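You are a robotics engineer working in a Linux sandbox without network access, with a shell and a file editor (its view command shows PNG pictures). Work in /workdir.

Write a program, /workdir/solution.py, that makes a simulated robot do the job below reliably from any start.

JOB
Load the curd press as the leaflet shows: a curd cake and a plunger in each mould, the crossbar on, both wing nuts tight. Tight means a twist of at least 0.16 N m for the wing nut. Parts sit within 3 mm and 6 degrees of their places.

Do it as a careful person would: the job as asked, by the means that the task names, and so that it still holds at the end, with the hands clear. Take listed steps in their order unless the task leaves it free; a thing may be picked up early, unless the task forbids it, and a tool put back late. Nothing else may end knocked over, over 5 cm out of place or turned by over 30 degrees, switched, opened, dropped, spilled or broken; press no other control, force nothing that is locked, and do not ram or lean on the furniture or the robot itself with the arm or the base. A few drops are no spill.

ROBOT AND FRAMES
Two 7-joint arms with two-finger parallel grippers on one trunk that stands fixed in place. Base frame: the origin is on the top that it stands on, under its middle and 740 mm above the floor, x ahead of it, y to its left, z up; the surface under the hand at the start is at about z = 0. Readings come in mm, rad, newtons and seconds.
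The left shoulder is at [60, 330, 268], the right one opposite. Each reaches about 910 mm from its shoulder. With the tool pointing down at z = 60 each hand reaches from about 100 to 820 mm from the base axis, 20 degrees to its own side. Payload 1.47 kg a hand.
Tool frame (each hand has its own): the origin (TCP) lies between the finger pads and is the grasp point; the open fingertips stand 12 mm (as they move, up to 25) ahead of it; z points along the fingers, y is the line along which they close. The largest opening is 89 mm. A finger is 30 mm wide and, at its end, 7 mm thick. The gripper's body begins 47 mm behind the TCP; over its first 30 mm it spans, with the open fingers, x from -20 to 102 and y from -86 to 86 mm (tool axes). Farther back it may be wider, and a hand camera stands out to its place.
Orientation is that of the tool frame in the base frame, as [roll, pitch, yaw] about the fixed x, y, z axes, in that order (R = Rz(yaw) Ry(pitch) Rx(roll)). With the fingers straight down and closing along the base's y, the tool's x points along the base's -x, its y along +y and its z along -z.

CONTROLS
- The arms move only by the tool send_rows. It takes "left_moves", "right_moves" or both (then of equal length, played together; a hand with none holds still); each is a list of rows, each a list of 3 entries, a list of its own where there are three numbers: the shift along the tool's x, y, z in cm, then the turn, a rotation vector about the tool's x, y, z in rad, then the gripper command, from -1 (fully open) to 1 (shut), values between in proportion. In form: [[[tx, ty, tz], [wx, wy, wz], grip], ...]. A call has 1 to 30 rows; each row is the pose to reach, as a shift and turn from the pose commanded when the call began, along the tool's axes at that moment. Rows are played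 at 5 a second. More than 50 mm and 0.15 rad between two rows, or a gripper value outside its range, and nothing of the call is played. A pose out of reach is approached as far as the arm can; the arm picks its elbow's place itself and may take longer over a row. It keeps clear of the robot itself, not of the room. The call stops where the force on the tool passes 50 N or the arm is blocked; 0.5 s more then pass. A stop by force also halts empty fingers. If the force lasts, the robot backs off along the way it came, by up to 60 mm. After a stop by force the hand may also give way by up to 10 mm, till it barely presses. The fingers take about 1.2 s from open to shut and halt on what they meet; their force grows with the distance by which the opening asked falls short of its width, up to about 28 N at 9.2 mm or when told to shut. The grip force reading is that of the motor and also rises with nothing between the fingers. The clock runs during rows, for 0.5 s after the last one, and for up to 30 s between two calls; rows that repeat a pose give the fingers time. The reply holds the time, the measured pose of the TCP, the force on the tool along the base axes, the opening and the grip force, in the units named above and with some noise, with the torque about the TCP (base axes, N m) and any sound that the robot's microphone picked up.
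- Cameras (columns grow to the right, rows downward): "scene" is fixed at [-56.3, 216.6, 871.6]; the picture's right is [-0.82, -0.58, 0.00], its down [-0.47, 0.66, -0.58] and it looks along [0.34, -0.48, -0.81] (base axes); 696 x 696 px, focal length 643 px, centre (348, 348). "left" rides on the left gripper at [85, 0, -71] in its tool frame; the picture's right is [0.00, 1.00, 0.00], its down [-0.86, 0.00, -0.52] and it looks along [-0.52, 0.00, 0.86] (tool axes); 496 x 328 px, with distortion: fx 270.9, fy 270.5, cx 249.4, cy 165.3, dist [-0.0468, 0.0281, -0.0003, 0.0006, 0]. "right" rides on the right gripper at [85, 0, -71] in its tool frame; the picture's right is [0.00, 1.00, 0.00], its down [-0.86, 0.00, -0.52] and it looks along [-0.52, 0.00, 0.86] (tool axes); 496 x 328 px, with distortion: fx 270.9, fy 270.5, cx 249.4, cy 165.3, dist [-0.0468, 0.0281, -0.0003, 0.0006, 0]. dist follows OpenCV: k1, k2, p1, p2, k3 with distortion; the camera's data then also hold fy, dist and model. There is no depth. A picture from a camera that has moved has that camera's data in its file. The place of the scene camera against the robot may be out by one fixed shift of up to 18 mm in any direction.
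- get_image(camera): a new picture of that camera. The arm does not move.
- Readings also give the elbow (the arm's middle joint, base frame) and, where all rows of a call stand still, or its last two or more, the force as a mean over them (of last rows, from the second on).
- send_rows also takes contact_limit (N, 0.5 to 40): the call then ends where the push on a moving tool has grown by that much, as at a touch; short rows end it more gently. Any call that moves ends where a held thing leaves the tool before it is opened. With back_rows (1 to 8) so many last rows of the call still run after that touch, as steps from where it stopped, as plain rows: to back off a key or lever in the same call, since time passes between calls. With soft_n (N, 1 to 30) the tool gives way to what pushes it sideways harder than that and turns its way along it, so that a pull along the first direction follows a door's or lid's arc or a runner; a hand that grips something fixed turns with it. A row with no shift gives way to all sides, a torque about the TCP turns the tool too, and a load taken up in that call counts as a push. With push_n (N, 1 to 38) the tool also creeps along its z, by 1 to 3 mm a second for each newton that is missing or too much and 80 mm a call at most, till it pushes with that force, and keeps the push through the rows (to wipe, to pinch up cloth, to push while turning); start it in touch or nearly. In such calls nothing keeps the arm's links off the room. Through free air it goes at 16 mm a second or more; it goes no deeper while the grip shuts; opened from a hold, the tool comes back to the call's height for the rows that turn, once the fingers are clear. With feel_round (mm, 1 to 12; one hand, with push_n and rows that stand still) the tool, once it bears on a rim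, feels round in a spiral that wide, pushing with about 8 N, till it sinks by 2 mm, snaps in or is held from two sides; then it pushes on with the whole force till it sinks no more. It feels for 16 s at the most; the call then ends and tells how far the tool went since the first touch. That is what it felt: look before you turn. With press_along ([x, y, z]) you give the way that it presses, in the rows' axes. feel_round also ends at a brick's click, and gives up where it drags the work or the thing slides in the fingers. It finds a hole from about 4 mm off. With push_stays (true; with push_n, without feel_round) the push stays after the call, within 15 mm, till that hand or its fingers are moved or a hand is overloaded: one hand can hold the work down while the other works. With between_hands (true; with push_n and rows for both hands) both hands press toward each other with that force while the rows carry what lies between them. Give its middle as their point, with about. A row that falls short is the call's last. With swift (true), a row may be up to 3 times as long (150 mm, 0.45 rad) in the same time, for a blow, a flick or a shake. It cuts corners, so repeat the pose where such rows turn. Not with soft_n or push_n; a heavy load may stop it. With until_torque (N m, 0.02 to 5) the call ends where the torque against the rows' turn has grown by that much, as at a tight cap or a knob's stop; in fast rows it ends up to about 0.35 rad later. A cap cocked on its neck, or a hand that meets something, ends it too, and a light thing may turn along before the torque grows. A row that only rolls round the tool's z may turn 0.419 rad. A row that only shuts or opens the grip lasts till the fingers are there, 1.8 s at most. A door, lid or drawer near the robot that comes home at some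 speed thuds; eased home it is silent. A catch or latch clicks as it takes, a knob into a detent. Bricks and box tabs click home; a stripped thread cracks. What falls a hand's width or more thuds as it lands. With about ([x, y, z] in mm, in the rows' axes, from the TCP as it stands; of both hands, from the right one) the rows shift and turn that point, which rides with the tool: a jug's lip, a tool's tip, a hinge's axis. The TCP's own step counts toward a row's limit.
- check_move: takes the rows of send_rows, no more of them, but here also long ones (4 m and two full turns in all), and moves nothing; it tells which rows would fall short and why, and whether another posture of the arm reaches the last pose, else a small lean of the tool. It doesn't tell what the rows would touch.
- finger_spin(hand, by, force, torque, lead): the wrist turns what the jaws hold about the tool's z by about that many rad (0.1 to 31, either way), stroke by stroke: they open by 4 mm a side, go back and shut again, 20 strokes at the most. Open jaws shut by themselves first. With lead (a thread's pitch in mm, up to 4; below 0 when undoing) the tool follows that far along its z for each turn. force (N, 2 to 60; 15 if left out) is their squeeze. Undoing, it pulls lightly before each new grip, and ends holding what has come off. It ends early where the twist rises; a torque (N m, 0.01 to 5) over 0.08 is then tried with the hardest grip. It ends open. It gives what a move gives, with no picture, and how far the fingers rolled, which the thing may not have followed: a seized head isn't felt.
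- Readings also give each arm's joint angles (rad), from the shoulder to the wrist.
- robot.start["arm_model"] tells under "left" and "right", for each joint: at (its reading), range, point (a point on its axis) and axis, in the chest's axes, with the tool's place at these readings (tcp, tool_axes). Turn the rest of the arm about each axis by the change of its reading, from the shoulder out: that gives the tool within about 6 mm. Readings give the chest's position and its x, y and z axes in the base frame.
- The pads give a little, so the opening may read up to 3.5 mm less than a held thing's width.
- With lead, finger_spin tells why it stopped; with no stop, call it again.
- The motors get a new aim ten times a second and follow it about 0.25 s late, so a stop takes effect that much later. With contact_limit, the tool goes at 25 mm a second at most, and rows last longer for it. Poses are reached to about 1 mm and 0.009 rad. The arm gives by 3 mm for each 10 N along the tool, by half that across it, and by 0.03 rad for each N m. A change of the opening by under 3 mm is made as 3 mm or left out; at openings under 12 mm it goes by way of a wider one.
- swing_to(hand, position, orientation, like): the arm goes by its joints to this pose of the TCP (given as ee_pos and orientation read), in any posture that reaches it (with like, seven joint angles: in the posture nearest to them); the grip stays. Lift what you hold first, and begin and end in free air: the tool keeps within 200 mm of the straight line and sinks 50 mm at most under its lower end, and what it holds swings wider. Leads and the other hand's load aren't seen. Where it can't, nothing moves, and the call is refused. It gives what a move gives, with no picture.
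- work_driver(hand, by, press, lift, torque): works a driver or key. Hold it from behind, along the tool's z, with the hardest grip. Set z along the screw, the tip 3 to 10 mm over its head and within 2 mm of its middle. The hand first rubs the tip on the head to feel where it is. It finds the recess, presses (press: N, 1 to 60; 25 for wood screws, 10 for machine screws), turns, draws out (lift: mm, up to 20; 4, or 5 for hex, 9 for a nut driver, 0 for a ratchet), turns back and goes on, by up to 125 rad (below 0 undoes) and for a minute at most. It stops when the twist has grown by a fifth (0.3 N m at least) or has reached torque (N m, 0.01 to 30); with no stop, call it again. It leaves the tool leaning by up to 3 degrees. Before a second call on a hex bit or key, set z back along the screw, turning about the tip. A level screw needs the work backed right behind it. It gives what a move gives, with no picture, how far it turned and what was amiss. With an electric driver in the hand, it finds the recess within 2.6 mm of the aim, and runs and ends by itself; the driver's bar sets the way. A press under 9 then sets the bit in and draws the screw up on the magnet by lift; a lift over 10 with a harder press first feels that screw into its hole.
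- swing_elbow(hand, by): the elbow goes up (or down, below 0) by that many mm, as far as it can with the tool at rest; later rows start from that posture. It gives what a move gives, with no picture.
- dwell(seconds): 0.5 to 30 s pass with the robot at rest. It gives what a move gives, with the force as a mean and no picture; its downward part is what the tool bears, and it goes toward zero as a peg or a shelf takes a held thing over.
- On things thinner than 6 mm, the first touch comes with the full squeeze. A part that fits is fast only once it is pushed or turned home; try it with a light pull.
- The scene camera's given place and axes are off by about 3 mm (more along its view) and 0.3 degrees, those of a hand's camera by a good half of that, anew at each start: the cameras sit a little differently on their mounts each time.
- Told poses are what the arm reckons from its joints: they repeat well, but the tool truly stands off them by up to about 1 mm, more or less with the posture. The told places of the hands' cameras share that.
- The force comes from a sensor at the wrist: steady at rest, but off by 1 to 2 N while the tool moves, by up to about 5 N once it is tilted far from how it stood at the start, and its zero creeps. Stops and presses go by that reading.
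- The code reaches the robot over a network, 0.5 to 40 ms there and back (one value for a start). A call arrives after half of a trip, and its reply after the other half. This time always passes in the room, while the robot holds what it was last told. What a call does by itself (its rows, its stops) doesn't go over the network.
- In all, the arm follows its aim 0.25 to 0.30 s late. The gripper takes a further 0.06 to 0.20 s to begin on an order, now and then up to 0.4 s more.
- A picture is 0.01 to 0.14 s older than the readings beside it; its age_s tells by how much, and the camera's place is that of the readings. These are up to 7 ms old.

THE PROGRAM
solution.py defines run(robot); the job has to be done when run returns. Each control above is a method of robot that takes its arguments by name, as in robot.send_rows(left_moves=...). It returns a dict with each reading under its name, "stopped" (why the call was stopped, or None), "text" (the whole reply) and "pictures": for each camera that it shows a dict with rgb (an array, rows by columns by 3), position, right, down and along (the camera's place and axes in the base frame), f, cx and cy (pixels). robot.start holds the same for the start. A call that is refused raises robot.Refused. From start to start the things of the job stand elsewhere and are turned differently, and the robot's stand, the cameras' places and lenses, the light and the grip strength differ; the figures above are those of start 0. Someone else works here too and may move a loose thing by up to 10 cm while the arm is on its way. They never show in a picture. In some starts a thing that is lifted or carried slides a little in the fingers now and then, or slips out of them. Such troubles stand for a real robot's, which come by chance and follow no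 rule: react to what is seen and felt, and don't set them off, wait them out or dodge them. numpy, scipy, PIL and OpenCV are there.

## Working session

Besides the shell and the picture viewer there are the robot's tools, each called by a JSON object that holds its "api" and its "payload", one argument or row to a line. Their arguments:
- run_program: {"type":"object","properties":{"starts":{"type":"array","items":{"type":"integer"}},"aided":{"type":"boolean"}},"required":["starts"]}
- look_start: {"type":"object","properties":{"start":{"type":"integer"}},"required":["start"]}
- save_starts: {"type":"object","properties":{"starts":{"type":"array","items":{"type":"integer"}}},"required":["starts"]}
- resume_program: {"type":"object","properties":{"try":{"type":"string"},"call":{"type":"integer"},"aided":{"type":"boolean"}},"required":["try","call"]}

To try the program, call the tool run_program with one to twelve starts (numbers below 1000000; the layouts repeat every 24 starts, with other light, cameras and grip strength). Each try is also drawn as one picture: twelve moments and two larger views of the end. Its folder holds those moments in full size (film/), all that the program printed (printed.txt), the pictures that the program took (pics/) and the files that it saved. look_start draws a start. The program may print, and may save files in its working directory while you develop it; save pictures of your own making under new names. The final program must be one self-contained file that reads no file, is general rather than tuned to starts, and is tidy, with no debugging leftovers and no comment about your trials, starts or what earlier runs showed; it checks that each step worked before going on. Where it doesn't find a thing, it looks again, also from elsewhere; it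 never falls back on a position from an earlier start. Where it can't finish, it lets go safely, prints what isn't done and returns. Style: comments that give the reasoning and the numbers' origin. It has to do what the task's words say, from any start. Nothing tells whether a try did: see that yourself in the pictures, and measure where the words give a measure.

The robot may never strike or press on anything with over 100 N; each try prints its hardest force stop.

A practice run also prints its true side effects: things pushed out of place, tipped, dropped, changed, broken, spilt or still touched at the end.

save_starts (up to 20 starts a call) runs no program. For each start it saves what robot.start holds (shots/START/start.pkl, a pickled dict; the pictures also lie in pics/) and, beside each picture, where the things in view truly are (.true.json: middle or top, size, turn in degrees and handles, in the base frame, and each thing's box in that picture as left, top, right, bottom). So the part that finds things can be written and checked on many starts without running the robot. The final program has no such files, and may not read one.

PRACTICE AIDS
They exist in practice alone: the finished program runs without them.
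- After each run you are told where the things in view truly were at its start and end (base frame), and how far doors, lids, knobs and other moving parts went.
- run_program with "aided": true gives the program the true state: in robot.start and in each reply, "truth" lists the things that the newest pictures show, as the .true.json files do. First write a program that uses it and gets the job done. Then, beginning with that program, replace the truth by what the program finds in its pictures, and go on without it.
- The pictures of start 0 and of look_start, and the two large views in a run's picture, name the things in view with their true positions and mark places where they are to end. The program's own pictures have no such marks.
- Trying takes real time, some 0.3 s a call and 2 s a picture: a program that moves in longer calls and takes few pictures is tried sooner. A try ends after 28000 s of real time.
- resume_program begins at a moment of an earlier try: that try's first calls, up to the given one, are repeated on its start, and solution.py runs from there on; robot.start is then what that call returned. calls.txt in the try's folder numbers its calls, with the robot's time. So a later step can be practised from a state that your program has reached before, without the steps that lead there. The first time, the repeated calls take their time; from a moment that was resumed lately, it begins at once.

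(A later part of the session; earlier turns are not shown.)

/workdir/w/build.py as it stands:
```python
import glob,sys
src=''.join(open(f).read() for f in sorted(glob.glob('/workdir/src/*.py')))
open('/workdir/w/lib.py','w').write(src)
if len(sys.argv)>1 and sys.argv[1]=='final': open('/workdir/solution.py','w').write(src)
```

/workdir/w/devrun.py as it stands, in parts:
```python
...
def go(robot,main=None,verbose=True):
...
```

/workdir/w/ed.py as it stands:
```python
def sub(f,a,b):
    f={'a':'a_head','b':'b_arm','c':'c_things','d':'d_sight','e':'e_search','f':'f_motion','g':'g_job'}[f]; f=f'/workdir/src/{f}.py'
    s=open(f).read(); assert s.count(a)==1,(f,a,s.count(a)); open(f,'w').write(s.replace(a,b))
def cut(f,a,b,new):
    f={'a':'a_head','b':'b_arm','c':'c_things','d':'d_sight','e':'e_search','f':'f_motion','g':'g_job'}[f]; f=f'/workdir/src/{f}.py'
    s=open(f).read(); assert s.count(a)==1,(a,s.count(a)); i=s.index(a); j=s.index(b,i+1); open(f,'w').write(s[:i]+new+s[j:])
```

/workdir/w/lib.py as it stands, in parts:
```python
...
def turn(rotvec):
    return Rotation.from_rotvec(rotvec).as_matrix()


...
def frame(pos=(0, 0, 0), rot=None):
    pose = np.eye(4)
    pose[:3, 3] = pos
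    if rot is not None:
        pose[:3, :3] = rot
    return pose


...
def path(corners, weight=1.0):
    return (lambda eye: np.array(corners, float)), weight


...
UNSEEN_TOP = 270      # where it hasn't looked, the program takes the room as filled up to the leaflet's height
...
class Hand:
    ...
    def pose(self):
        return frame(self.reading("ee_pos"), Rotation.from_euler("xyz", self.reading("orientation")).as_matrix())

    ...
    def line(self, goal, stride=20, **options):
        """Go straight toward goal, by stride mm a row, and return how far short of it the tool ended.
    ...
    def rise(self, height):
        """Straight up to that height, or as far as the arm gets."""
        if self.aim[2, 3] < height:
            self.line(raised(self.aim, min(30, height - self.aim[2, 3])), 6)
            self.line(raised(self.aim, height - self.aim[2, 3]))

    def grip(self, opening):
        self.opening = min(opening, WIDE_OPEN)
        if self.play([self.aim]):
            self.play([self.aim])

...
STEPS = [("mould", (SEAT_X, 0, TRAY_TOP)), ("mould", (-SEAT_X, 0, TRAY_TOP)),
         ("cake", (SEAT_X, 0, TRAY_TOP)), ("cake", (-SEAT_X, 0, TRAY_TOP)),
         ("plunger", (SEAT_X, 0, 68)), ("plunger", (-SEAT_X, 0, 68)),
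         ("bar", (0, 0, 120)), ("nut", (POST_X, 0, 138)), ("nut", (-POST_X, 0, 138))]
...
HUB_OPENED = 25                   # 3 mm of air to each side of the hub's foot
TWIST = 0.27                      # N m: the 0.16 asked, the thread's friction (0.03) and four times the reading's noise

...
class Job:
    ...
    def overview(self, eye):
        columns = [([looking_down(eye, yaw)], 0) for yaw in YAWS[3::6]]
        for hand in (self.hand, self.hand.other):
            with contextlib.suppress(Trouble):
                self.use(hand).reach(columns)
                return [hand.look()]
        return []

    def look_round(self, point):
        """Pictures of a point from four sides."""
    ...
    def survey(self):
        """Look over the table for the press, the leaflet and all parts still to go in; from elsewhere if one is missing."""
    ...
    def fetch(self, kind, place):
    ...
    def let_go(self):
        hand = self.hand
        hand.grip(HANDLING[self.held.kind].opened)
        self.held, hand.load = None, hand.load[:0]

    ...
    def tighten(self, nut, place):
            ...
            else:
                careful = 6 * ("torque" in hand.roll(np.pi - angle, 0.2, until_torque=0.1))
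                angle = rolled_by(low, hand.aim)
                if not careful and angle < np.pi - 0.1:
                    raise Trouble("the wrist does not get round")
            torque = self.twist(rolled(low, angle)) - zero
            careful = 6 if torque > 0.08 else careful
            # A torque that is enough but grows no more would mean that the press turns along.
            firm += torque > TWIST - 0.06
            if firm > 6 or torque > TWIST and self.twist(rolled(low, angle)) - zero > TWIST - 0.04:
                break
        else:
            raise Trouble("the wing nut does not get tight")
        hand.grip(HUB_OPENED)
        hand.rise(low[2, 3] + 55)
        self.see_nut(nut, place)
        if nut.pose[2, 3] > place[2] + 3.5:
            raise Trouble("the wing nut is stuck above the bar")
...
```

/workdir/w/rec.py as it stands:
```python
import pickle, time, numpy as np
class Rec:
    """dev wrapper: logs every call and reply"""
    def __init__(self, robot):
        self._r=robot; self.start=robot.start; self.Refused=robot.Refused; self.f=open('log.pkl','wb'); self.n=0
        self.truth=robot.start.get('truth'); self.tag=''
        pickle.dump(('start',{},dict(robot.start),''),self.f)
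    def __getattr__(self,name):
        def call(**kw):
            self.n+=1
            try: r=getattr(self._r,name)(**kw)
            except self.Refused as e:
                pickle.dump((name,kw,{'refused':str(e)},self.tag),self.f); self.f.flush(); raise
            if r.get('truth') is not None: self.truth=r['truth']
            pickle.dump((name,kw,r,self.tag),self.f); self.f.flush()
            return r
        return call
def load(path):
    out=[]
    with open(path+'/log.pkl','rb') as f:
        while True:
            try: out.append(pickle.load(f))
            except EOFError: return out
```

```bash
cd /workdir && cut -c1-150 runs/040_start9/dev.txt | grep -v "line {" | tail -48
```

```text
[5 586s r9] place press n1 sh0.64 [198.7 -242.5  0.1] d[0.6 0.1 0.1] t0.0 y-90.0 | err[1.7 0.5 0.1] t0 y-90.0
[5 586s r9] place press n1 sh0.65 [198.8 -242.5  0.1] d[0.1 0. -0.1] t0.2 y-90.0 | err[1.8 0.5 0.1] t0 y-90.0
[5 586s r10] nut nut n1 sh0.62 [198.2 -342.9 144.7] d[-0.3 -0.4 2.6] t0.0 y44.1 | err[1.2 0.1 -0.8] t0 y-136.0
[11 594s r15] twist 44 -0.02 25.2 [-0.1 -0.3  0.1]
[14 602s r36] twist -136 -0.03 18.8 [-1.6 -5.6  0.2]
[20 612s r45] twist 45 -0.01 24.4 [-0.3 -0.3  0.3]
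[23 620s r67] twist -135 0.02 18.8 [1.1 4.5 0.2]
[29 630s r75] twist 45 -0.01 24.4 [-0.2  0.   0.3]
[32 639s r94] twist -135 -0.03 18.8 [-0.1 -0.1 -0.1]
[38 649s r103] twist 45 -0.02 24.4 [-0.6 -0.5  0.3]
[41 657s r117] twist -135 0.0 18.8 [1.4 1.5 0.2]
[47 666s r124] twist 45 -0.02 24.4 [-0.3 -0.4  0.1]
[50 674s r138] twist -135 -0.01 18.8 [ 0.  -0.2 -2.9]
[56 685s r146] twist 45 -0.02 24.4 [-0.2 -0.3  0.3]
[59 693s r160] twist -135 -0.03 18.4 [-0.6 -0.2  0.4]
[65 702s r168] twist 45 -0.02 24.4 [-0.6 -0.5  0.4]
[68 710s r185] twist -135 -0.04 18.4 [ 0.1  0.  -2.9]
[74 721s r195] twist 45 -0.02 24.4 [-0.5 -0.2  0.3]
[77 730s r212] twist -135 -0.03 18.4 [ 0.2 -0.1 -2.9]
[83 740s r220] twist 45 -0.01 25.2 [-0.6 -0.2  0.2]
[86 749s r237] twist -135 -0.04 18.0 [-0.1 -0.4 -2.9]
[92 759s r245] twist 45 -0.02 25.2 [-0.6 -0.4  0.1]
[95 768s r263] twist -135 -0.02 18.0 [ 0.1 -0.3 -3. ]
[101 779s r271] twist 45 -0.02 24.8 [-0.4 -0.4  0.1]
[104 788s r289] twist -135 0.02 17.6 [-3.1 -2.1  0.2]
[110 797s r297] twist 45 -0.02 24.8 [-0.7 -0.2  0.3]
[113 805s r314] twist -135 0.0 16.4 [-0.6 -0.7  0.5]
[119 815s r322] twist 45 -0.02 25.2 [-0.7 -0.5  0.1]
[121 818s r328] twist 42 0.11 16.4 [-0.8 -0.8  0.3]
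[122 819s r331] twist 39 0.15 16.4 [-0.6 -0.7  0.1]
[123 821s r335] twist 35 0.15 16.4 [-0.5 -0.7  0.5]
[124 822s r338] twist 32 0.2 16.4 [-0.4 -0.8  0.5]
[125 824s r342] twist 28 0.25 16.4 [-0.7 -0.3  0.5]
[126 825s r346] twist 25 0.25 16.4 [-0.8 -1.1  0.3]
[127 827s r350] twist 22 0.57 16.4 [-0.5 -1.   0.6]
[128 828s r354] twist 22 0.55 16.8 [-0.5 -1.1  0.7]
[133 833s r359] place press n1 sh0.58 [199.3 -242.4  -0. ] d[1.2 0.2 -0. ] t0.0 y-89.4 | err[1.3 -0.4 -0. ] t0 y-90.0
[133 833s r359] place press n1 sh0.61 [199.5 -242.4  -0.2] d[0.1 -0. -0.2] t0.2 y-89.4 | err[1.5 -0.4 -0.2] t0 y-90.0
[133 833s r359] nut nut n1 sh0.52 [200.6 -342.1 139.4] d[0.6 0.3 -2.3] t0.0 y43.3 | err[1.6 -0.1 1.9] t0 y-135.0
[133 833s r359] tighten ok None
[133 833s r359] end
```

```bash
cd /workdir && cd w && python3 - <<'E'
from ed import *
sub('g',"TWIST = 0.27                      # N m: the 0.16 asked, the thread's friction (0.03) and four times the reading's noise","TWIST = 0.25                      # N m: the 0.16 asked, the thread's friction (0.03) and three times the reading's noise")
sub('g',"- zero > TWIST - 0.04:","- zero > TWIST - 0.03:")
sub('g',"firm += torque > TWIST - 0.06","firm += torque > TWIST - 0.04")
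E
cd ..; cat w/slips.py; for r in 027 033 036; do python3 w/slips.py $r | cut -c1-220; done 2>&1 | head -70
```

```text
import sys,glob; sys.path.insert(0,'w')
from rec import load
import numpy as np
for d in sorted(glob.glob('runs/'+sys.argv[1]+'_*')):
    L=load(d); last=None
    for i,(n,kw,r,tag) in enumerate(L):
        if 'clock' not in r or n=='start': continue
        s='left' if 'left_moves' in kw or kw.get('hand')=='left' else 'right' if n!='dwell' else s
        heard=[l for l in r['text'].split('\n') if l.startswith('heard')]
        if 'left the' in (r['stopped'] or '') or heard:
            rows=kw.get(s+'_moves')
            if rows and len(rows)==1 and not any(rows[0][0]) and not heard or (rows and len(rows)==1 and np.abs(rows[0][0]).max()<1e-6 and not heard): continue
            print(d[5:],i,tag,n,'from',np.round(last[s+'_ee_pos']).tolist(),last[s+'_gripper_width'],last[s+'_finger_force'],'to',np.round(r[s+'_ee_pos']).tolist(),r[s+'_gripper_width'],r[s+'_finger_force'],f"dt{r['clock']-last['clock']:.1f}",heard,'STOP' if r['stopped'] else '')
        last=r
033_start0 205 put cake swing_to from [290.0, 24.0, 233.0] 44.9 2.7 to [283.0, -162.0, 233.0] 44.5 2.5 dt3.2 [] STOP
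033_start11 123 fetch mould send_rows from [218.0, -448.0, 99.0] 58.5 25.9 to [218.0, -447.0, 176.0] 29.1 1.4 dt1.4 [] STOP
033_start11 524 put plunger swing_to from [221.0, -548.0, 240.0] 22.7 28.1 to [259.0, -400.0, 244.0] 0.0 20.4 dt2.4 ['heard: thud'] STOP
033_start17 226 clear_hand send_rows from [216.0, -197.0, 220.0] 44.4 3.5 to [216.0, -197.0, 220.0] 58.4 0.1 dt1.3 ['heard: thud'] 
033_start2 143 put cake swing_to from [290.0, -6.0, 232.0] 44.0 3.7 to [316.0, -74.0, 233.0] 44.0 2.7 dt2.6 [] STOP
033_start4 208 clear_hand swing_to from [202.0, -224.0, 239.0] 44.5 3.1 to [283.0, -149.0, 247.0] 44.5 2.9 dt2.0 [] STOP
033_start4 209 clear_hand send_rows from [283.0, -149.0, 247.0] 44.5 2.9 to [283.0, -149.0, 248.0] 58.5 0.1 dt1.2 ['heard: thud'] 
033_start6 161 clear_hand send_rows from [191.0, -302.0, 224.0] 44.8 3.4 to [191.0, -302.0, 224.0] 58.4 0.1 dt1.3 ['heard: thud'] 
036_start11 126 fetch cake send_rows from [252.0, 60.0, 88.0] 44.8 3.2 to [252.0, 60.0, 228.0] 43.7 0.0 dt1.9 ['heard: thud'] STOP
036_start5 297 fetch plunger send_rows from [346.0, -555.0, 96.0] 22.8 20.9 to [347.0, -555.0, 168.0] 0.0 16.3 dt1.3 [] STOP
036_start9 200 put cake send_rows from [198.0, -200.0, 233.0] 44.4 3.5 to [199.0, -200.0, 146.0] 44.4 2.7 dt1.9 [] STOP
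036_start9 250 fetch plunger send_rows from [220.0, -548.0, 95.0] 22.8 27.3 to [220.0, -548.0, 190.0] 0.0 18.9 dt1.5 [] STOP
```

```bash
cd /workdir && python3 w/build.py && cat > solution.py <<'E'
import sys; sys.path.insert(0,'/workdir/w')
from devrun import *
def main(job):
    for hand in (job.hand, job.hand.other): hand.rise(UNSEEN_TOP + 70)
    job.survey(); rng=np.random.default_rng(int(abs(job.press.pose[0,3])*1000))
    for kind in ('nut','plunger','cake','mould'):
        for k in range(2 if kind!='mould' else 1):
            try:
                job.fetch(kind,[p for q,p in STEPS if q==kind][0]); h=job.hand
                a=rng.uniform(0,6.3); lean=rng.uniform(0.1,0.6)
                goal=frame(h.aim[:3,3]-[0,0,rng.uniform(0,90)],turn(lean*np.array([np.cos(a),np.sin(a),0]))@h.aim[:3,:3])
                h.line(goal); job.let_go(); job.stood=None; h.rise(260)
            except Trouble as e: print(e); job.held=None; job.stood=None; job.hand.load=job.hand.load[:0]; job.hand.grip(80); job.hand.rise(260)
    job.hand.robot.tag='after'
    T={}
    for y in (-500,-310,-120,70,260,450):
        if abs(y-job.press.pose[1,3])<420:
            job.overview(np.array([270,y,480]))
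    job.hand.robot.tag='close'
    L=[t for t in job.hand.robot.all.values() if t['name'].split()[-1] in('nut','plunger','cake','mould')] if hasattr(job.hand.robot,'all') else []
    print([(t['name'].split()[-1],t['centre'],t['tilt']) for t in L])
    for t in L:
        if t['tilt']>40: job.look_round(np.array(t['centre'],float))
def run(robot): go(robot,main)
E
cat w/rec.py; python3 - <<'E'
import sys; sys.path.insert(0,'/workdir/w')
from rec import load
L=load('/workdir/runs/036_start11')
for n,kw,r,tag in L[126:160]:
    for t in r.get('truth') or []:
        if t['tilt']>30 and 'cake' in t['name']: print(t); raise SystemExit
E
```

```text
import pickle, time, numpy as np
class Rec:
    """dev wrapper: logs every call and reply"""
    def __init__(self, robot):
        self._r=robot; self.start=robot.start; self.Refused=robot.Refused; self.f=open('log.pkl','wb'); self.n=0
        self.truth=robot.start.get('truth'); self.tag=''
        pickle.dump(('start',{},dict(robot.start),''),self.f)
    def __getattr__(self,name):
        def call(**kw):
            self.n+=1
            try: r=getattr(self._r,name)(**kw)
            except self.Refused as e:
                pickle.dump((name,kw,{'refused':str(e)},self.tag),self.f); self.f.flush(); raise
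            if r.get('truth') is not None: self.truth=r['truth']
            pickle.dump((name,kw,r,self.tag),self.f); self.f.flush()
            return r
        return call
def load(path):
    out=[]
    with open(path+'/log.pkl','rb') as f:
        while True:
            try: out.append(pickle.load(f))
            except EOFError: return out
{'name': 'curd cake', 'centre': [216.0, 90.0, 35.0], 'size': [50.0, 50.0, 42.0], 'yaw': -127.0, 'tilt': 90, 'foot_top_z': [4.0, 65.0]}
```

```bash
cd /workdir && python3 - <<'E'
s=open('solution.py').read()
s=s.replace("            job.overview(np.array([270,y,480]))\n","            job.overview(np.array([270,y,480])); T.update({tuple(np.round(np.array(t['centre'])/12)):t for t in job.hand.robot.truth})\n")
s=s.replace("L=[t for t in job.hand.robot.all.values() if t['name'].split()[-1] in('nut','plunger','cake','mould')] if hasattr(job.hand.robot,'all') else []","L=[t for t in T.values() if t['name'].split()[-1] in('nut','plunger','cake','mould')]")
open('solution.py','w').write(s)
E
cp solution.py w/drop_exp.py
```

```text
(no output)
```

{"api": "run_program", "payload": {
  "starts": [0,3,5,9,12,16,18,19],
  "aided": true
}}

```text
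start 0: the program ran to its end; ended at 376 s after 267 calls; force stops 0; side effects: none; picture: runs/041_start0/film.png
truly, at the start (base frame, mm): curd press base middle [243.0, -258.0, 75.0], turned -79.0 degrees; slotted curd mould middle [262.0, -437.0, 41.0], turned -94.0 degrees; curd cake middle [288.0, -60.0, 31.0], turned 180.0 degrees; slotted curd mould middle [398.0, -522.0, 31.0], turned 76.0 degrees; curd cake middle [288.0, 24.0, 31.0], turned 180.0 degrees; wooden plunger middle [291.0, -522.0, 36.0], turned 170.0 degrees; press crossbar middle [154.0, 20.0, 27.0], turned -90.0 degrees; wing nut middle [260.0, 91.0, 21.0], turned 156.0 degrees; wing nut middle [210.0, 9.0, 21.0], turned -160.0 degrees; curd press leaflet middle [510.0, -245.0, 133.0], turned -89.0 degrees; cream dairy board middle [230.0, 20.0, 9.0], turned 180.0 degrees; red painted board middle [265.0, -500.0, 5.0], turned 0.0 degrees
truly, at the end (base frame, mm): curd press base middle [243.0, -258.0, 75.0], turned -79.0 degrees; curd cake middle [307.0, -29.0, 35.0], turned 134.0 degrees; curd cake middle [278.0, 24.0, 31.0], turned -168.0 degrees; press crossbar middle [154.0, 20.0, 27.0], turned -90.0 degrees; wing nut middle [254.0, 127.0, 18.0], turned -150.0 degrees; wing nut middle [210.0, 9.0, 21.0], turned -160.0 degrees; cream dairy board middle [230.0, 20.0, 9.0], turned 180.0 degrees; noodle machine crank middle [324.0, 544.0, 187.0], turned to 0.0 degrees (shut 0.0, open 360.0); noodle tray middle [310.0, 600.0, 113.0], turned 0.0 degrees
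truly, parts that move: noodle machine crank turns from 0 (shut) to 360 (open) degrees: 0 at the start, 0 to 0 on the way, 0 at the end
no nut is in reach
[('mould', [347.0, -389.0, 34.0], 99), ('cake', [307.0, -29.0, 35.0], 90), ('plunger', [193.0, -519.0, 29.0], 109), ('mould', [398.0, -522.0, 31.0], 0), ('cake', [278.0, 24.0, 31.0], 0), ('plunger', [359.0, -489.0, 24.0], 121), ('nut', [254.0, 127.0, 18.0], 97), ('nut', [210.0, 9.0, 21.0], 0)]
clock 376.0 real 383

start 3: the program ran to its end; ended at 417 s after 301 calls; force stops 0; side effects: none; picture: runs/041_start3/film.png
truly, at the start (base frame, mm): curd press base middle [204.0, 158.0, 75.0], turned -25.0 degrees; slotted curd mould middle [213.0, -41.0, 41.0], turned -7.0 degrees; curd cake middle [277.0, 314.0, 31.0], turned -97.0 degrees; wooden plunger middle [225.0, -140.0, 36.0], turned -4.0 degrees; slotted curd mould middle [306.0, -51.0, 41.0], turned -7.0 degrees; curd cake middle [278.0, 427.0, 31.0], turned -55.0 degrees; wooden plunger middle [295.0, -149.0, 36.0], turned -7.0 degrees; press crossbar middle [157.0, 411.0, 27.0], turned -87.0 degrees; wing nut middle [213.0, 492.0, 21.0], turned -87.0 degrees; wing nut middle [219.0, 382.0, 21.0], turned -87.0 degrees; noodle machine crank middle [324.0, 944.0, 187.0], turned to 0.0 degrees (shut 0.0, open 360.0); noodle tray middle [310.0, 1000.0, 113.0], turned 0.0 degrees
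truly, at the end (base frame, mm): curd press base middle [204.0, 158.0, 75.0], turned -25.0 degrees; slotted curd mould middle [193.0, 43.0, 30.0], turned -20.0 degrees; curd cake middle [285.0, 316.0, 31.0], turned -96.0 degrees; slotted curd mould middle [306.0, -51.0, 41.0], turned -7.0 degrees; curd cake middle [261.0, 399.0, 35.0], turned -18.0 degrees; press crossbar middle [157.0, 411.0, 27.0], turned -87.0 degrees; wing nut middle [234.0, 519.0, 18.0], turned -9.0 degrees; wing nut middle [222.0, 378.0, 21.0], turned -89.0 degrees; cream dairy board middle [233.0, 415.0, 9.0], turned -177.0 degrees; noodle machine crank middle [324.0, 944.0, 187.0], turned to 0.0 degrees (shut 0.0, open 360.0)
truly, parts that move: noodle machine crank turns from 0 (shut) to 360 (open) degrees: 0 at the start, 0 to 0 on the way, 0 at the end
[('mould', [193.0, 43.0, 30.0], 90), ('cake', [285.0, 316.0, 31.0], 0), ('plunger', [365.0, -168.0, 19.0], 109), ('mould', [306.0, -51.0, 41.0], 0), ('cake', [261.0, 399.0, 35.0], 90), ('plunger', [280.0, -213.0, 23.0], 123), ('nut', [234.0, 519.0, 18.0], 97), ('nut', [222.0, 378.0, 21.0], 0)]
clock 416.6 real 415

start 5: the program ran to its end; ended at 330 s after 219 calls; force stops 0; side effects: none; picture: runs/041_start5/film.png
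truly, at the start (base frame, mm): curd press base middle [277.0, -268.0, 75.0], turned -89.0 degrees; slotted curd mould middle [253.0, -450.0, 41.0], turned -116.0 degrees; curd cake middle [392.0, -295.0, 21.0], turned -117.0 degrees; wooden plunger middle [268.0, -548.0, 36.0], turned 0.0 degrees; slotted curd mould middle [362.0, -450.0, 41.0], turned 0.0 degrees; curd cake middle [306.0, 66.0, 31.0], turned 7.0 degrees; wooden plunger middle [346.0, -554.0, 36.0], turned 52.0 degrees; press crossbar middle [193.0, 17.0, 27.0], turned -86.0 degrees; wing nut middle [239.0, 76.0, 21.0], turned 123.0 degrees; wing nut middle [330.0, -8.0, 21.0], turned -19.0 degrees; curd press leaflet middle [551.0, -257.0, 133.0], turned -91.0 degrees; cream dairy board middle [269.0, 22.0, 9.0], turned -176.0 degrees
truly, at the end (base frame, mm): curd press base middle [277.0, -268.0, 75.0], turned -89.0 degrees; slotted curd mould middle [124.0, -426.0, 29.0], turned -18.0 degrees; curd cake middle [384.0, -290.0, 21.0], turned -115.0 degrees; wooden plunger middle [280.0, -505.0, 29.0], turned -19.0 degrees; slotted curd mould middle [362.0, -450.0, 41.0], turned 0.0 degrees; curd cake middle [306.0, 57.0, 31.0], turned -4.0 degrees; wooden plunger middle [332.0, -579.0, 36.0], turned 20.0 degrees; press crossbar middle [193.0, 17.0, 27.0], turned -86.0 degrees; wing nut middle [239.0, 76.0, 21.0], turned 123.0 degrees; wing nut middle [352.0, -7.0, 18.0], turned 78.0 degrees; cream dairy board middle [269.0, 22.0, 9.0], turned -176.0 degrees; noodle machine crank middle [374.0, 544.0, 187.0], turned to 0.0 degrees (shut 0.0, open 360.0); noodle tray middle [360.0, 600.0, 113.0], turned 0.0 degrees; curd press leaflet middle [551.0, -257.0, 133.0], turned -91.0 degrees
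truly, parts that move: noodle machine crank turns from 0 (shut) to 360 (open) degrees: 0 at the start, 0 to 0 on the way, 0 at the end
no nut is in reach
[('mould', [124.0, -426.0, 29.0], 90), ('cake', [384.0, -290.0, 21.0], 0), ('plunger', [280.0, -505.0, 29.0], 109), ('mould', [362.0, -450.0, 41.0], 0), ('cake', [306.0, 57.0, 31.0], 0), ('plunger', [332.0, -579.0, 36.0], 0), ('nut', [239.0, 76.0, 21.0], 0), ('nut', [352.0, -7.0, 18.0], 97)]
clock 329.7 real 342

start 9: the program ran to its end; ended at 342 s after 245 calls; force stops 0; side effects: none; picture: runs/041_start9/film.png
truly, at the start (base frame, mm): curd press base middle [197.0, -243.0, 75.0], turned -90.0 degrees; slotted curd mould middle [174.0, -425.0, 38.0], turned -163.0 degrees; curd cake middle [346.0, -366.0, 21.0], turned 177.0 degrees; wooden plunger middle [218.0, -548.0, 36.0], turned 0.0 degrees; slotted curd mould middle [312.0, -450.0, 41.0], turned 0.0 degrees; curd cake middle [290.0, 53.0, 31.0], turned 167.0 degrees; wooden plunger middle [312.0, -548.0, 36.0], turned 0.0 degrees; press crossbar middle [154.0, 20.0, 27.0], turned -90.0 degrees; wing nut middle [219.0, 90.0, 21.0], turned -51.0 degrees; wing nut middle [247.0, -6.0, 21.0], turned -162.0 degrees; red painted board middle [265.0, -500.0, 5.0], turned 0.0 degrees; curd press leaflet middle [523.0, -249.0, 133.0], turned -96.0 degrees; cream dairy board middle [230.0, 20.0, 9.0], turned 180.0 degrees
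truly, at the end (base frame, mm): curd press base middle [197.0, -243.0, 75.0], turned -90.0 degrees; slotted curd mould middle [174.0, -425.0, 38.0], turned -163.0 degrees; curd cake middle [340.0, -349.0, 21.0], turned -180.0 degrees; slotted curd mould middle [387.0, -388.0, 42.0], turned -94.0 degrees; curd cake middle [261.0, 77.0, 35.0], turned -122.0 degrees; press crossbar middle [154.0, 20.0, 27.0], turned -90.0 degrees; wing nut middle [219.0, 92.0, 21.0], turned -53.0 degrees; wing nut middle [194.0, -26.0, 21.0], turned 13.0 degrees; cream dairy board middle [230.0, 20.0, 9.0], turned 180.0 degrees; noodle machine crank middle [324.0, 544.0, 187.0], turned to 0.0 degrees (shut 0.0, open 360.0); noodle tray middle [310.0, 600.0, 113.0], turned 0.0 degrees; curd press leaflet middle [523.0, -249.0, 133.0], turned -96.0 degrees
truly, parts that move: noodle machine crank turns from 0 (shut) to 360 (open) degrees: 0 at the start, 0 to 0 on the way, 0 at the end
[('mould', [174.0, -425.0, 38.0], 17), ('cake', [340.0, -349.0, 21.0], 0), ('plunger', [211.0, -557.0, 36.0], 0), ('mould', [387.0, -388.0, 42.0], 142), ('cake', [261.0, 77.0, 35.0], 90), ('plunger', [317.0, -545.0, 36.0], 0), ('nut', [219.0, 92.0, 21.0], 0), ('nut', [194.0, -26.0, 21.0], 180)]
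clock 342.3 real 356

start 12: the program ran to its end; ended at 331 s after 234 calls; force stops 0; side effects: none; picture: runs/041_start12/film.png
truly, at the start (base frame, mm): curd press base middle [200.0, -252.0, 75.0], turned -82.0 degrees; slotted curd mould middle [213.0, -457.0, 41.0], turned 2.0 degrees; curd cake middle [338.0, -142.0, 21.0], turned -158.0 degrees; wooden plunger middle [216.0, -555.0, 36.0], turned 2.0 degrees; slotted curd mould middle [307.0, -454.0, 41.0], turned 2.0 degrees; curd cake middle [288.0, 24.0, 31.0], turned -180.0 degrees; wooden plunger middle [291.0, -541.0, 36.0], turned 20.0 degrees; press crossbar middle [154.0, 20.0, 27.0], turned -90.0 degrees; wing nut middle [214.0, 98.0, 21.0], turned -90.0 degrees; wing nut middle [226.0, 39.0, 21.0], turned -150.0 degrees; curd press leaflet middle [513.0, -255.0, 133.0], turned -83.0 degrees; cream dairy board middle [230.0, 20.0, 9.0], turned -180.0 degrees; red painted board middle [262.0, -505.0, 5.0], turned 2.0 degrees
truly, at the end (base frame, mm): curd press base middle [200.0, -252.0, 75.0], turned -82.0 degrees; slotted curd mould middle [266.0, -410.0, 39.0], turned -39.0 degrees; curd cake middle [336.0, -151.0, 21.0], turned -160.0 degrees; slotted curd mould middle [310.0, -455.0, 41.0], turned 1.0 degrees; curd cake middle [276.0, 20.0, 31.0], turned -164.0 degrees; wooden plunger middle [264.0, -584.0, 29.0], turned -57.0 degrees; press crossbar middle [154.0, 20.0, 27.0], turned -90.0 degrees; wing nut middle [195.0, 39.0, 17.0], turned 79.0 degrees; wing nut middle [225.0, 38.0, 21.0], turned -139.0 degrees; cream dairy board middle [230.0, 20.0, 9.0], turned -180.0 degrees; noodle machine crank middle [324.0, 544.0, 187.0], turned to 0.0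 degrees (shut 0.0, open 360.0); noodle tray middle [310.0, 600.0, 113.0], turned 0.0 degrees
truly, parts that move: noodle machine crank turns from 0 (shut) to 360 (open) degrees: 0 at the start, 0 to 0 on the way, 0 at the end
no nut is in reach
the fingers met something beside the plunger
[('mould', [266.0, -410.0, 39.0], 101), ('cake', [336.0, -151.0, 21.0], 0), ('plunger', [216.0, -555.0, 36.0], 0), ('mould', [310.0, -455.0, 41.0], 0), ('cake', [276.0, 20.0, 31.0], 0), ('plunger', [264.0, -584.0, 29.0], 109), ('nut', [195.0, 39.0, 17.0], 122), ('nut', [225.0, 38.0, 21.0], 0)]
clock 331.4 real 341

start 16: the program ran to its end; ended at 327 s after 219 calls; force stops 0; side effects: none; picture: runs/041_start16/film.png
truly, at the start (base frame, mm): curd press base middle [161.0, -164.0, 75.0], turned 3.0 degrees; slotted curd mould middle [184.0, -391.0, 41.0], turned -3.0 degrees; curd cake middle [167.0, -55.0, 28.0], turned -80.0 degrees; wooden plunger middle [179.0, -489.0, 36.0], turned -3.0 degrees; slotted curd mould middle [276.0, -371.0, 41.0], turned 56.0 degrees; curd cake middle [207.0, 89.0, 31.0], turned 97.0 degrees; wooden plunger middle [257.0, -477.0, 36.0], turned 177.0 degrees; press crossbar middle [90.0, 77.0, 27.0], turned -90.0 degrees; wing nut middle [146.0, 125.0, 21.0], turned 3.0 degrees; wing nut middle [143.0, 52.0, 21.0], turned -7.0 degrees; curd press leaflet middle [465.0, -223.0, 133.0], turned -94.0 degrees; cream dairy board middle [166.0, 77.0, 9.0], turned 180.0 degrees; red painted board middle [229.0, -444.0, 5.0], turned -3.0 degrees
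truly, at the end (base frame, mm): curd press base middle [161.0, -164.0, 75.0], turned 3.0 degrees; slotted curd mould middle [184.0, -391.0, 41.0], turned -3.0 degrees; curd cake middle [210.0, -70.0, 25.0], turned -125.0 degrees; slotted curd mould middle [265.0, -374.0, 41.0], turned 55.0 degrees; curd cake middle [161.0, 77.0, 35.0], turned 123.0 degrees; wooden plunger middle [269.0, -466.0, 36.0], turned 175.0 degrees; press crossbar middle [90.0, 77.0, 27.0], turned -90.0 degrees; wing nut middle [146.0, 125.0, 21.0], turned 3.0 degrees; wing nut middle [143.0, 48.0, 21.0], turned -22.0 degrees; cream dairy board middle [166.0, 77.0, 9.0], turned 180.0 degrees; noodle machine crank middle [274.0, 594.0, 187.0], turned to 0.0 degrees (shut 0.0, open 360.0); noodle tray middle [260.0, 650.0, 113.0], turned 0.0 degrees
truly, parts that move: noodle machine crank turns from 0 (shut) to 360 (open) degrees: 0 at the start, 0 to 0 on the way, 0 at the end
no nut is in reach
no nut is in reach
[('mould', [184.0, -391.0, 41.0], 0), ('cake', [210.0, -70.0, 25.0], 90), ('plunger', [162.0, -442.0, 29.0], 109), ('mould', [265.0, -374.0, 41.0], 0), ('cake', [161.0, 77.0, 35.0], 90), ('plunger', [269.0, -466.0, 36.0], 0), ('nut', [146.0, 125.0, 21.0], 0), ('nut', [143.0, 48.0, 21.0], 0)]
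clock 326.9 real 347

start 18: the program ran to its end; ended at 345 s after 248 calls; force stops 0; side effects: none; picture: runs/041_start18/film.png
truly, at the start (base frame, mm): curd press base middle [240.0, -206.0, 75.0], turned 1.0 degrees; slotted curd mould middle [218.0, -454.0, 41.0], turned 5.0 degrees; curd cake middle [316.0, -101.0, 31.0], turned 85.0 degrees; wooden plunger middle [237.0, -535.0, 36.0], turned -70.0 degrees; slotted curd mould middle [327.0, -422.0, 41.0], turned 18.0 degrees; curd cake middle [283.0, 17.0, 31.0], turned 179.0 degrees; wooden plunger middle [320.0, -543.0, 36.0], turned 5.0 degrees; press crossbar middle [148.0, 15.0, 27.0], turned -91.0 degrees; wing nut middle [264.0, 84.0, 21.0], turned -156.0 degrees; wing nut middle [198.0, 20.0, 21.0], turned -63.0 degrees; curd press leaflet middle [514.0, -265.0, 133.0], turned -97.0 degrees; cream dairy board middle [224.0, 14.0, 9.0], turned 179.0 degrees; red painted board middle [269.0, -500.0, 5.0], turned 5.0 degrees
truly, at the end (base frame, mm): curd press base middle [240.0, -206.0, 75.0], turned 1.0 degrees; slotted curd mould middle [217.0, -454.0, 41.0], turned 4.0 degrees; curd cake middle [367.0, -113.0, 25.0], turned 94.0 degrees; wooden plunger middle [243.0, -532.0, 36.0], turned -101.0 degrees; slotted curd mould middle [281.0, -307.0, 30.0], turned 58.0 degrees; curd cake middle [234.0, -32.0, 31.0], turned 177.0 degrees; wooden plunger middle [271.0, -497.0, 29.0], turned 58.0 degrees; press crossbar middle [148.0, 14.0, 27.0], turned -91.0 degrees; wing nut middle [258.0, 57.0, 17.0], turned 150.0 degrees; wing nut middle [198.0, 20.0, 21.0], turned -63.0 degrees; cream dairy board middle [224.0, 14.0, 9.0], turned 179.0 degrees; noodle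 machine crank middle [324.0, 544.0, 187.0], turned to 0.0 degrees (shut 0.0, open 360.0); curd press leaflet middle [514.0, -265.0, 133.0], turned -97.0 degrees
truly, parts that move: noodle machine crank turns from 0 (shut) to 360 (open) degrees: 0 at the start, 0 to 0 on the way, 0 at the end
the fingers met something beside the nut
the cake is not where it was
[('mould', [217.0, -454.0, 41.0], 0), ('cake', [367.0, -113.0, 25.0], 90), ('plunger', [243.0, -532.0, 36.0], 0), ('mould', [281.0, -307.0, 30.0], 90), ('cake', [234.0, -32.0, 31.0], 0), ('plunger', [271.0, -497.0, 29.0], 109), ('nut', [258.0, 57.0, 17.0], 122), ('nut', [198.0, 20.0, 21.0], 0)]
clock 344.8 real 361

start 19: the program ran to its end; ended at 442 s after 326 calls; force stops 0; side effects: none; picture: runs/041_start19/film.png
truly, at the start (base frame, mm): curd press base middle [219.0, -209.0, 75.0], turned 176.0 degrees; slotted curd mould middle [179.0, -451.0, 41.0], turned 128.0 degrees; curd cake middle [321.0, -1.0, 31.0], turned -6.0 degrees; wooden plunger middle [217.0, -553.0, 36.0], turned 2.0 degrees; slotted curd mould middle [295.0, -439.0, 41.0], turned -159.0 degrees; curd cake middle [247.0, 24.0, 31.0], turned 166.0 degrees; wooden plunger middle [311.0, -551.0, 36.0], turned 2.0 degrees; press crossbar middle [146.0, 16.0, 27.0], turned -88.0 degrees; wing nut middle [203.0, 96.0, 21.0], turned -88.0 degrees; wing nut middle [274.0, 98.0, 21.0], turned -9.0 degrees; curd press leaflet middle [514.0, -252.0, 133.0], turned -99.0 degrees; cream dairy board middle [222.0, 19.0, 9.0], turned -178.0 degrees
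truly, at the end (base frame, mm): curd press base middle [219.0, -209.0, 75.0], turned 176.0 degrees; curd cake middle [295.0, -34.0, 35.0], turned -26.0 degrees; wooden plunger middle [149.0, -561.0, 23.0], turned -168.0 degrees; slotted curd mould middle [375.0, -290.0, 30.0], turned 38.0 degrees; curd cake middle [248.0, 44.0, 35.0], turned 174.0 degrees; wooden plunger middle [335.0, -600.0, 23.0], turned 17.0 degrees; press crossbar middle [145.0, 16.0, 27.0], turned -86.0 degrees; wing nut middle [178.0, 108.0, 18.0], turned -151.0 degrees; wing nut middle [262.0, 128.0, 17.0], turned 40.0 degrees; cream dairy board middle [222.0, 19.0, 9.0], turned -178.0 degrees
truly, parts that move: noodle machine crank turns from 0 (shut) to 360 (open) degrees: 0 at the start, 0 to 0 on the way, 0 at the end
[('mould', [179.0, -451.0, 41.0], 0), ('cake', [295.0, -34.0, 35.0], 90), ('plunger', [149.0, -561.0, 23.0], 123), ('mould', [375.0, -290.0, 30.0], 90), ('cake', [248.0, 44.0, 35.0], 90), ('plunger', [335.0, -600.0, 23.0], 123), ('nut', [178.0, 108.0, 18.0], 97), ('nut', [262.0, 128.0, 17.0], 124)]
clock 441.7 real 443
```

```bash
cd /workdir && cat w/ov.py w/pic.py w/vis.py | head -90; python3 - <<'E'
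import sys; sys.path.insert(0,'/workdir/w')
from rec import load
for s in (19,9):
    L=load(f'/workdir/runs/041_start{s}')
    print(s,[(i,tag[:1]) for i,(n,kw,r,tag) in enumerate(L) if n=='get_image' and tag in('after','close')])
E
```

```text
import sys; sys.path.insert(0,'/workdir/w')
from vis import *
import re
def mount_of(run):
    l=[l for l in open(f'/workdir/runs/{run}/dev.txt') if 'mount' in l][1]
    return np.array(l.split('mount')[1].strip(' []\n').split(),float)/[1,1,1,1e3,1e3,1e3]
def press_of(run):
    l=[l for l in open(f'/workdir/runs/{run}/dev.txt') if 'mount' in l][1]
    xy=np.array(re.search(r'sh[\d.]+ \[(.*?)\]',l).group(1).split(),float); y=float(re.search(r' y(-?[\d.]+) ',l).group(1))
    return standing(xy,np.radians(y))
def pics(run):
    m=mount_of(run); return {p.call:p for p in shots(run,{'left':m,'right':m})}
if __name__=='__main__':
    ims=[]
    for run,call in (('036_start10',345),('036_start4',348)):
        P=pics(run); p=P[call]; press=Thing('press',press_of(run))
        others=[t for t in p.things if t.kind!='press' and t.pose[2,3]>20]
        measure(press,[p],(1.5,1.5,.3,0,0,.004),solids_of(others))
        ims.append(draw(p,[press],S=1.6,others=others+[press],maxw=800))
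        ims.append(cv2.resize(p.data['rgb'][110:250,170:330,::-1].copy(),None,fx=4,fy=4,interpolation=cv2.INTER_CUBIC))
    tile(ims,W=1500)
import sys; sys.path.insert(0,'/workdir/w')
from rec import load
from rect import tile
import cv2,numpy as np
# pic.py run calls [scale] [x0,x1,y0,y1]
L=load('/workdir/runs/'+sys.argv[1]); S=float(sys.argv[3]) if len(sys.argv)>3 else 1
c=[int(v) for v in sys.argv[4].split(',')] if len(sys.argv)>4 else (0,496,0,328); ims=[]
for i in map(int,sys.argv[2].split(',')):
    while L[i][0]!='get_image': i-=1
    im=cv2.resize(list(L[i][2]['pictures'].values())[0]['rgb'][c[2]:c[3],c[0]:c[1],::-1].copy(),None,fx=S,fy=S,interpolation=cv2.INTER_CUBIC)
    cv2.putText(im,f'{i} {L[i][3]}',(3,14),0,.5,(0,255,255),1); ims.append(im)
tile(ims,W=1600)
import sys; sys.path.insert(0,'/workdir/w')
from lib import *
from rec import load
from rect import tile
np.set_printoptions(precision=2,suppress=True,linewidth=200)
KIND={'base':'press','mould':'mould','cake':'cake','plunger':'plunger','crossbar':'bar','nut':'nut'}
class S: pass
def shots(path,mounts=None):
    out=[]; now={}; mounts=mounts or {s:np.zeros(6) for s in ('left','right')}; arms=None; known=[]
    for i,(n,kw,r,tag) in enumerate(load('/workdir/runs/'+path)):
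        now.update({k:v for k,v in r.items()})
        if arms is None: arms={s:Arm(s,now) for s in ('left','right')}
        if n=='get_image' and kw['camera']!='scene':
            s=kw['camera']; tool=frame(now[s+'_ee_pos'],Rotation.from_euler('xyz',now[s+'_orientation']).as_matrix())
            sp=np.vstack([arms[a].spheres(now[a+'_joint angles'])[0][arms[a].link<(7 if a==s else 8)] for a in ('left','right')])
            p=Picture(r['pictures'][s],mounts[s],tool,now[s+'_gripper_width'],sp); p.side=s; p.call=i; p.tag=tag; p.q=np.array(now[s+'_joint angles']); p.width=now[s+'_gripper_width']
            p.truth=r.get('truth') or []; p.things=[]
            for t in p.truth:
                k=KIND.get(t['name'].split()[-1])
                if k:
                    th=Thing(k,standing(t['centre'][:2]+[t['centre'][2]-HEIGHT.get(k,150)/2 if t['tilt'] else t['foot_top_z'][0]],np.radians(t['yaw']))); th.tilt=t['tilt']; p.things.append(th)
            out.append(p)
    return out
def draw(p,things,S=3,crop=None,others=None,maxw=620):
    im=cv2.resize(p.data['rgb'][...,::-1].copy(),None,fx=S,fy=S,interpolation=cv2.INTER_CUBIC); allp=[]
    for t in things:
        tr=Trace(t,p,solids_of([o for o in (others or things) if o is not t]),1)
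        if not len(tr.points): continue
        off,trust=tr.match(np.zeros(len(tr.points)),0.8); allp.append(tr.pixels)
        for px,w in zip(tr.pixels,trust): cv2.circle(im,tuple(np.int32(((px+.5)*S-.5)*16)),16,(0,255,0) if w>.5 else (0,0,255),-1,cv2.LINE_AA,4)
    if crop and allp:
        a=np.vstack(allp); lo=np.maximum(a.min(0)-crop,0)*S; hi=(a.max(0)+crop)*S; im=im[int(lo[1]):int(hi[1]),int(lo[0]):int(hi[0])]
    if im.shape[1]>maxw: im=cv2.resize(im,None,fx=maxw/im.shape[1],fy=maxw/im.shape[1],interpolation=cv2.INTER_AREA)
    return im
19 [(193, 'a'), (196, 'a'), (202, 'a'), (205, 'a'), (208, 'c'), (212, 'c'), (216, 'c'), (220, 'c'), (226, 'c'), (230, 'c'), (234, 'c'), (238, 'c'), (242, 'c'), (246, 'c'), (252, 'c'), (256, 'c'), (260, 'c'), (264, 'c'), (268, 'c'), (271, 'c'), (278, 'c'), (282, 'c'), (286, 'c'), (290, 'c'), (295, 'c'), (299, 'c'), (305, 'c'), (309, 'c'), (312, 'c'), (316, 'c'), (320, 'c'), (326, 'c')]
9 [(182, 'a'), (185, 'a'), (191, 'a'), (194, 'a'), (198, 'c'), (202, 'c'), (206, 'c'), (210, 'c'), (215, 'c'), (218, 'c'), (224, 'c'), (228, 'c'), (231, 'c'), (235, 'c'), (239, 'c'), (245, 'c')]
```

```bash
cd /workdir && python3 w/pic.py 041_start19 193,202,205,212,242,256,299,312,320 1.05
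```

```text
(no output)
```

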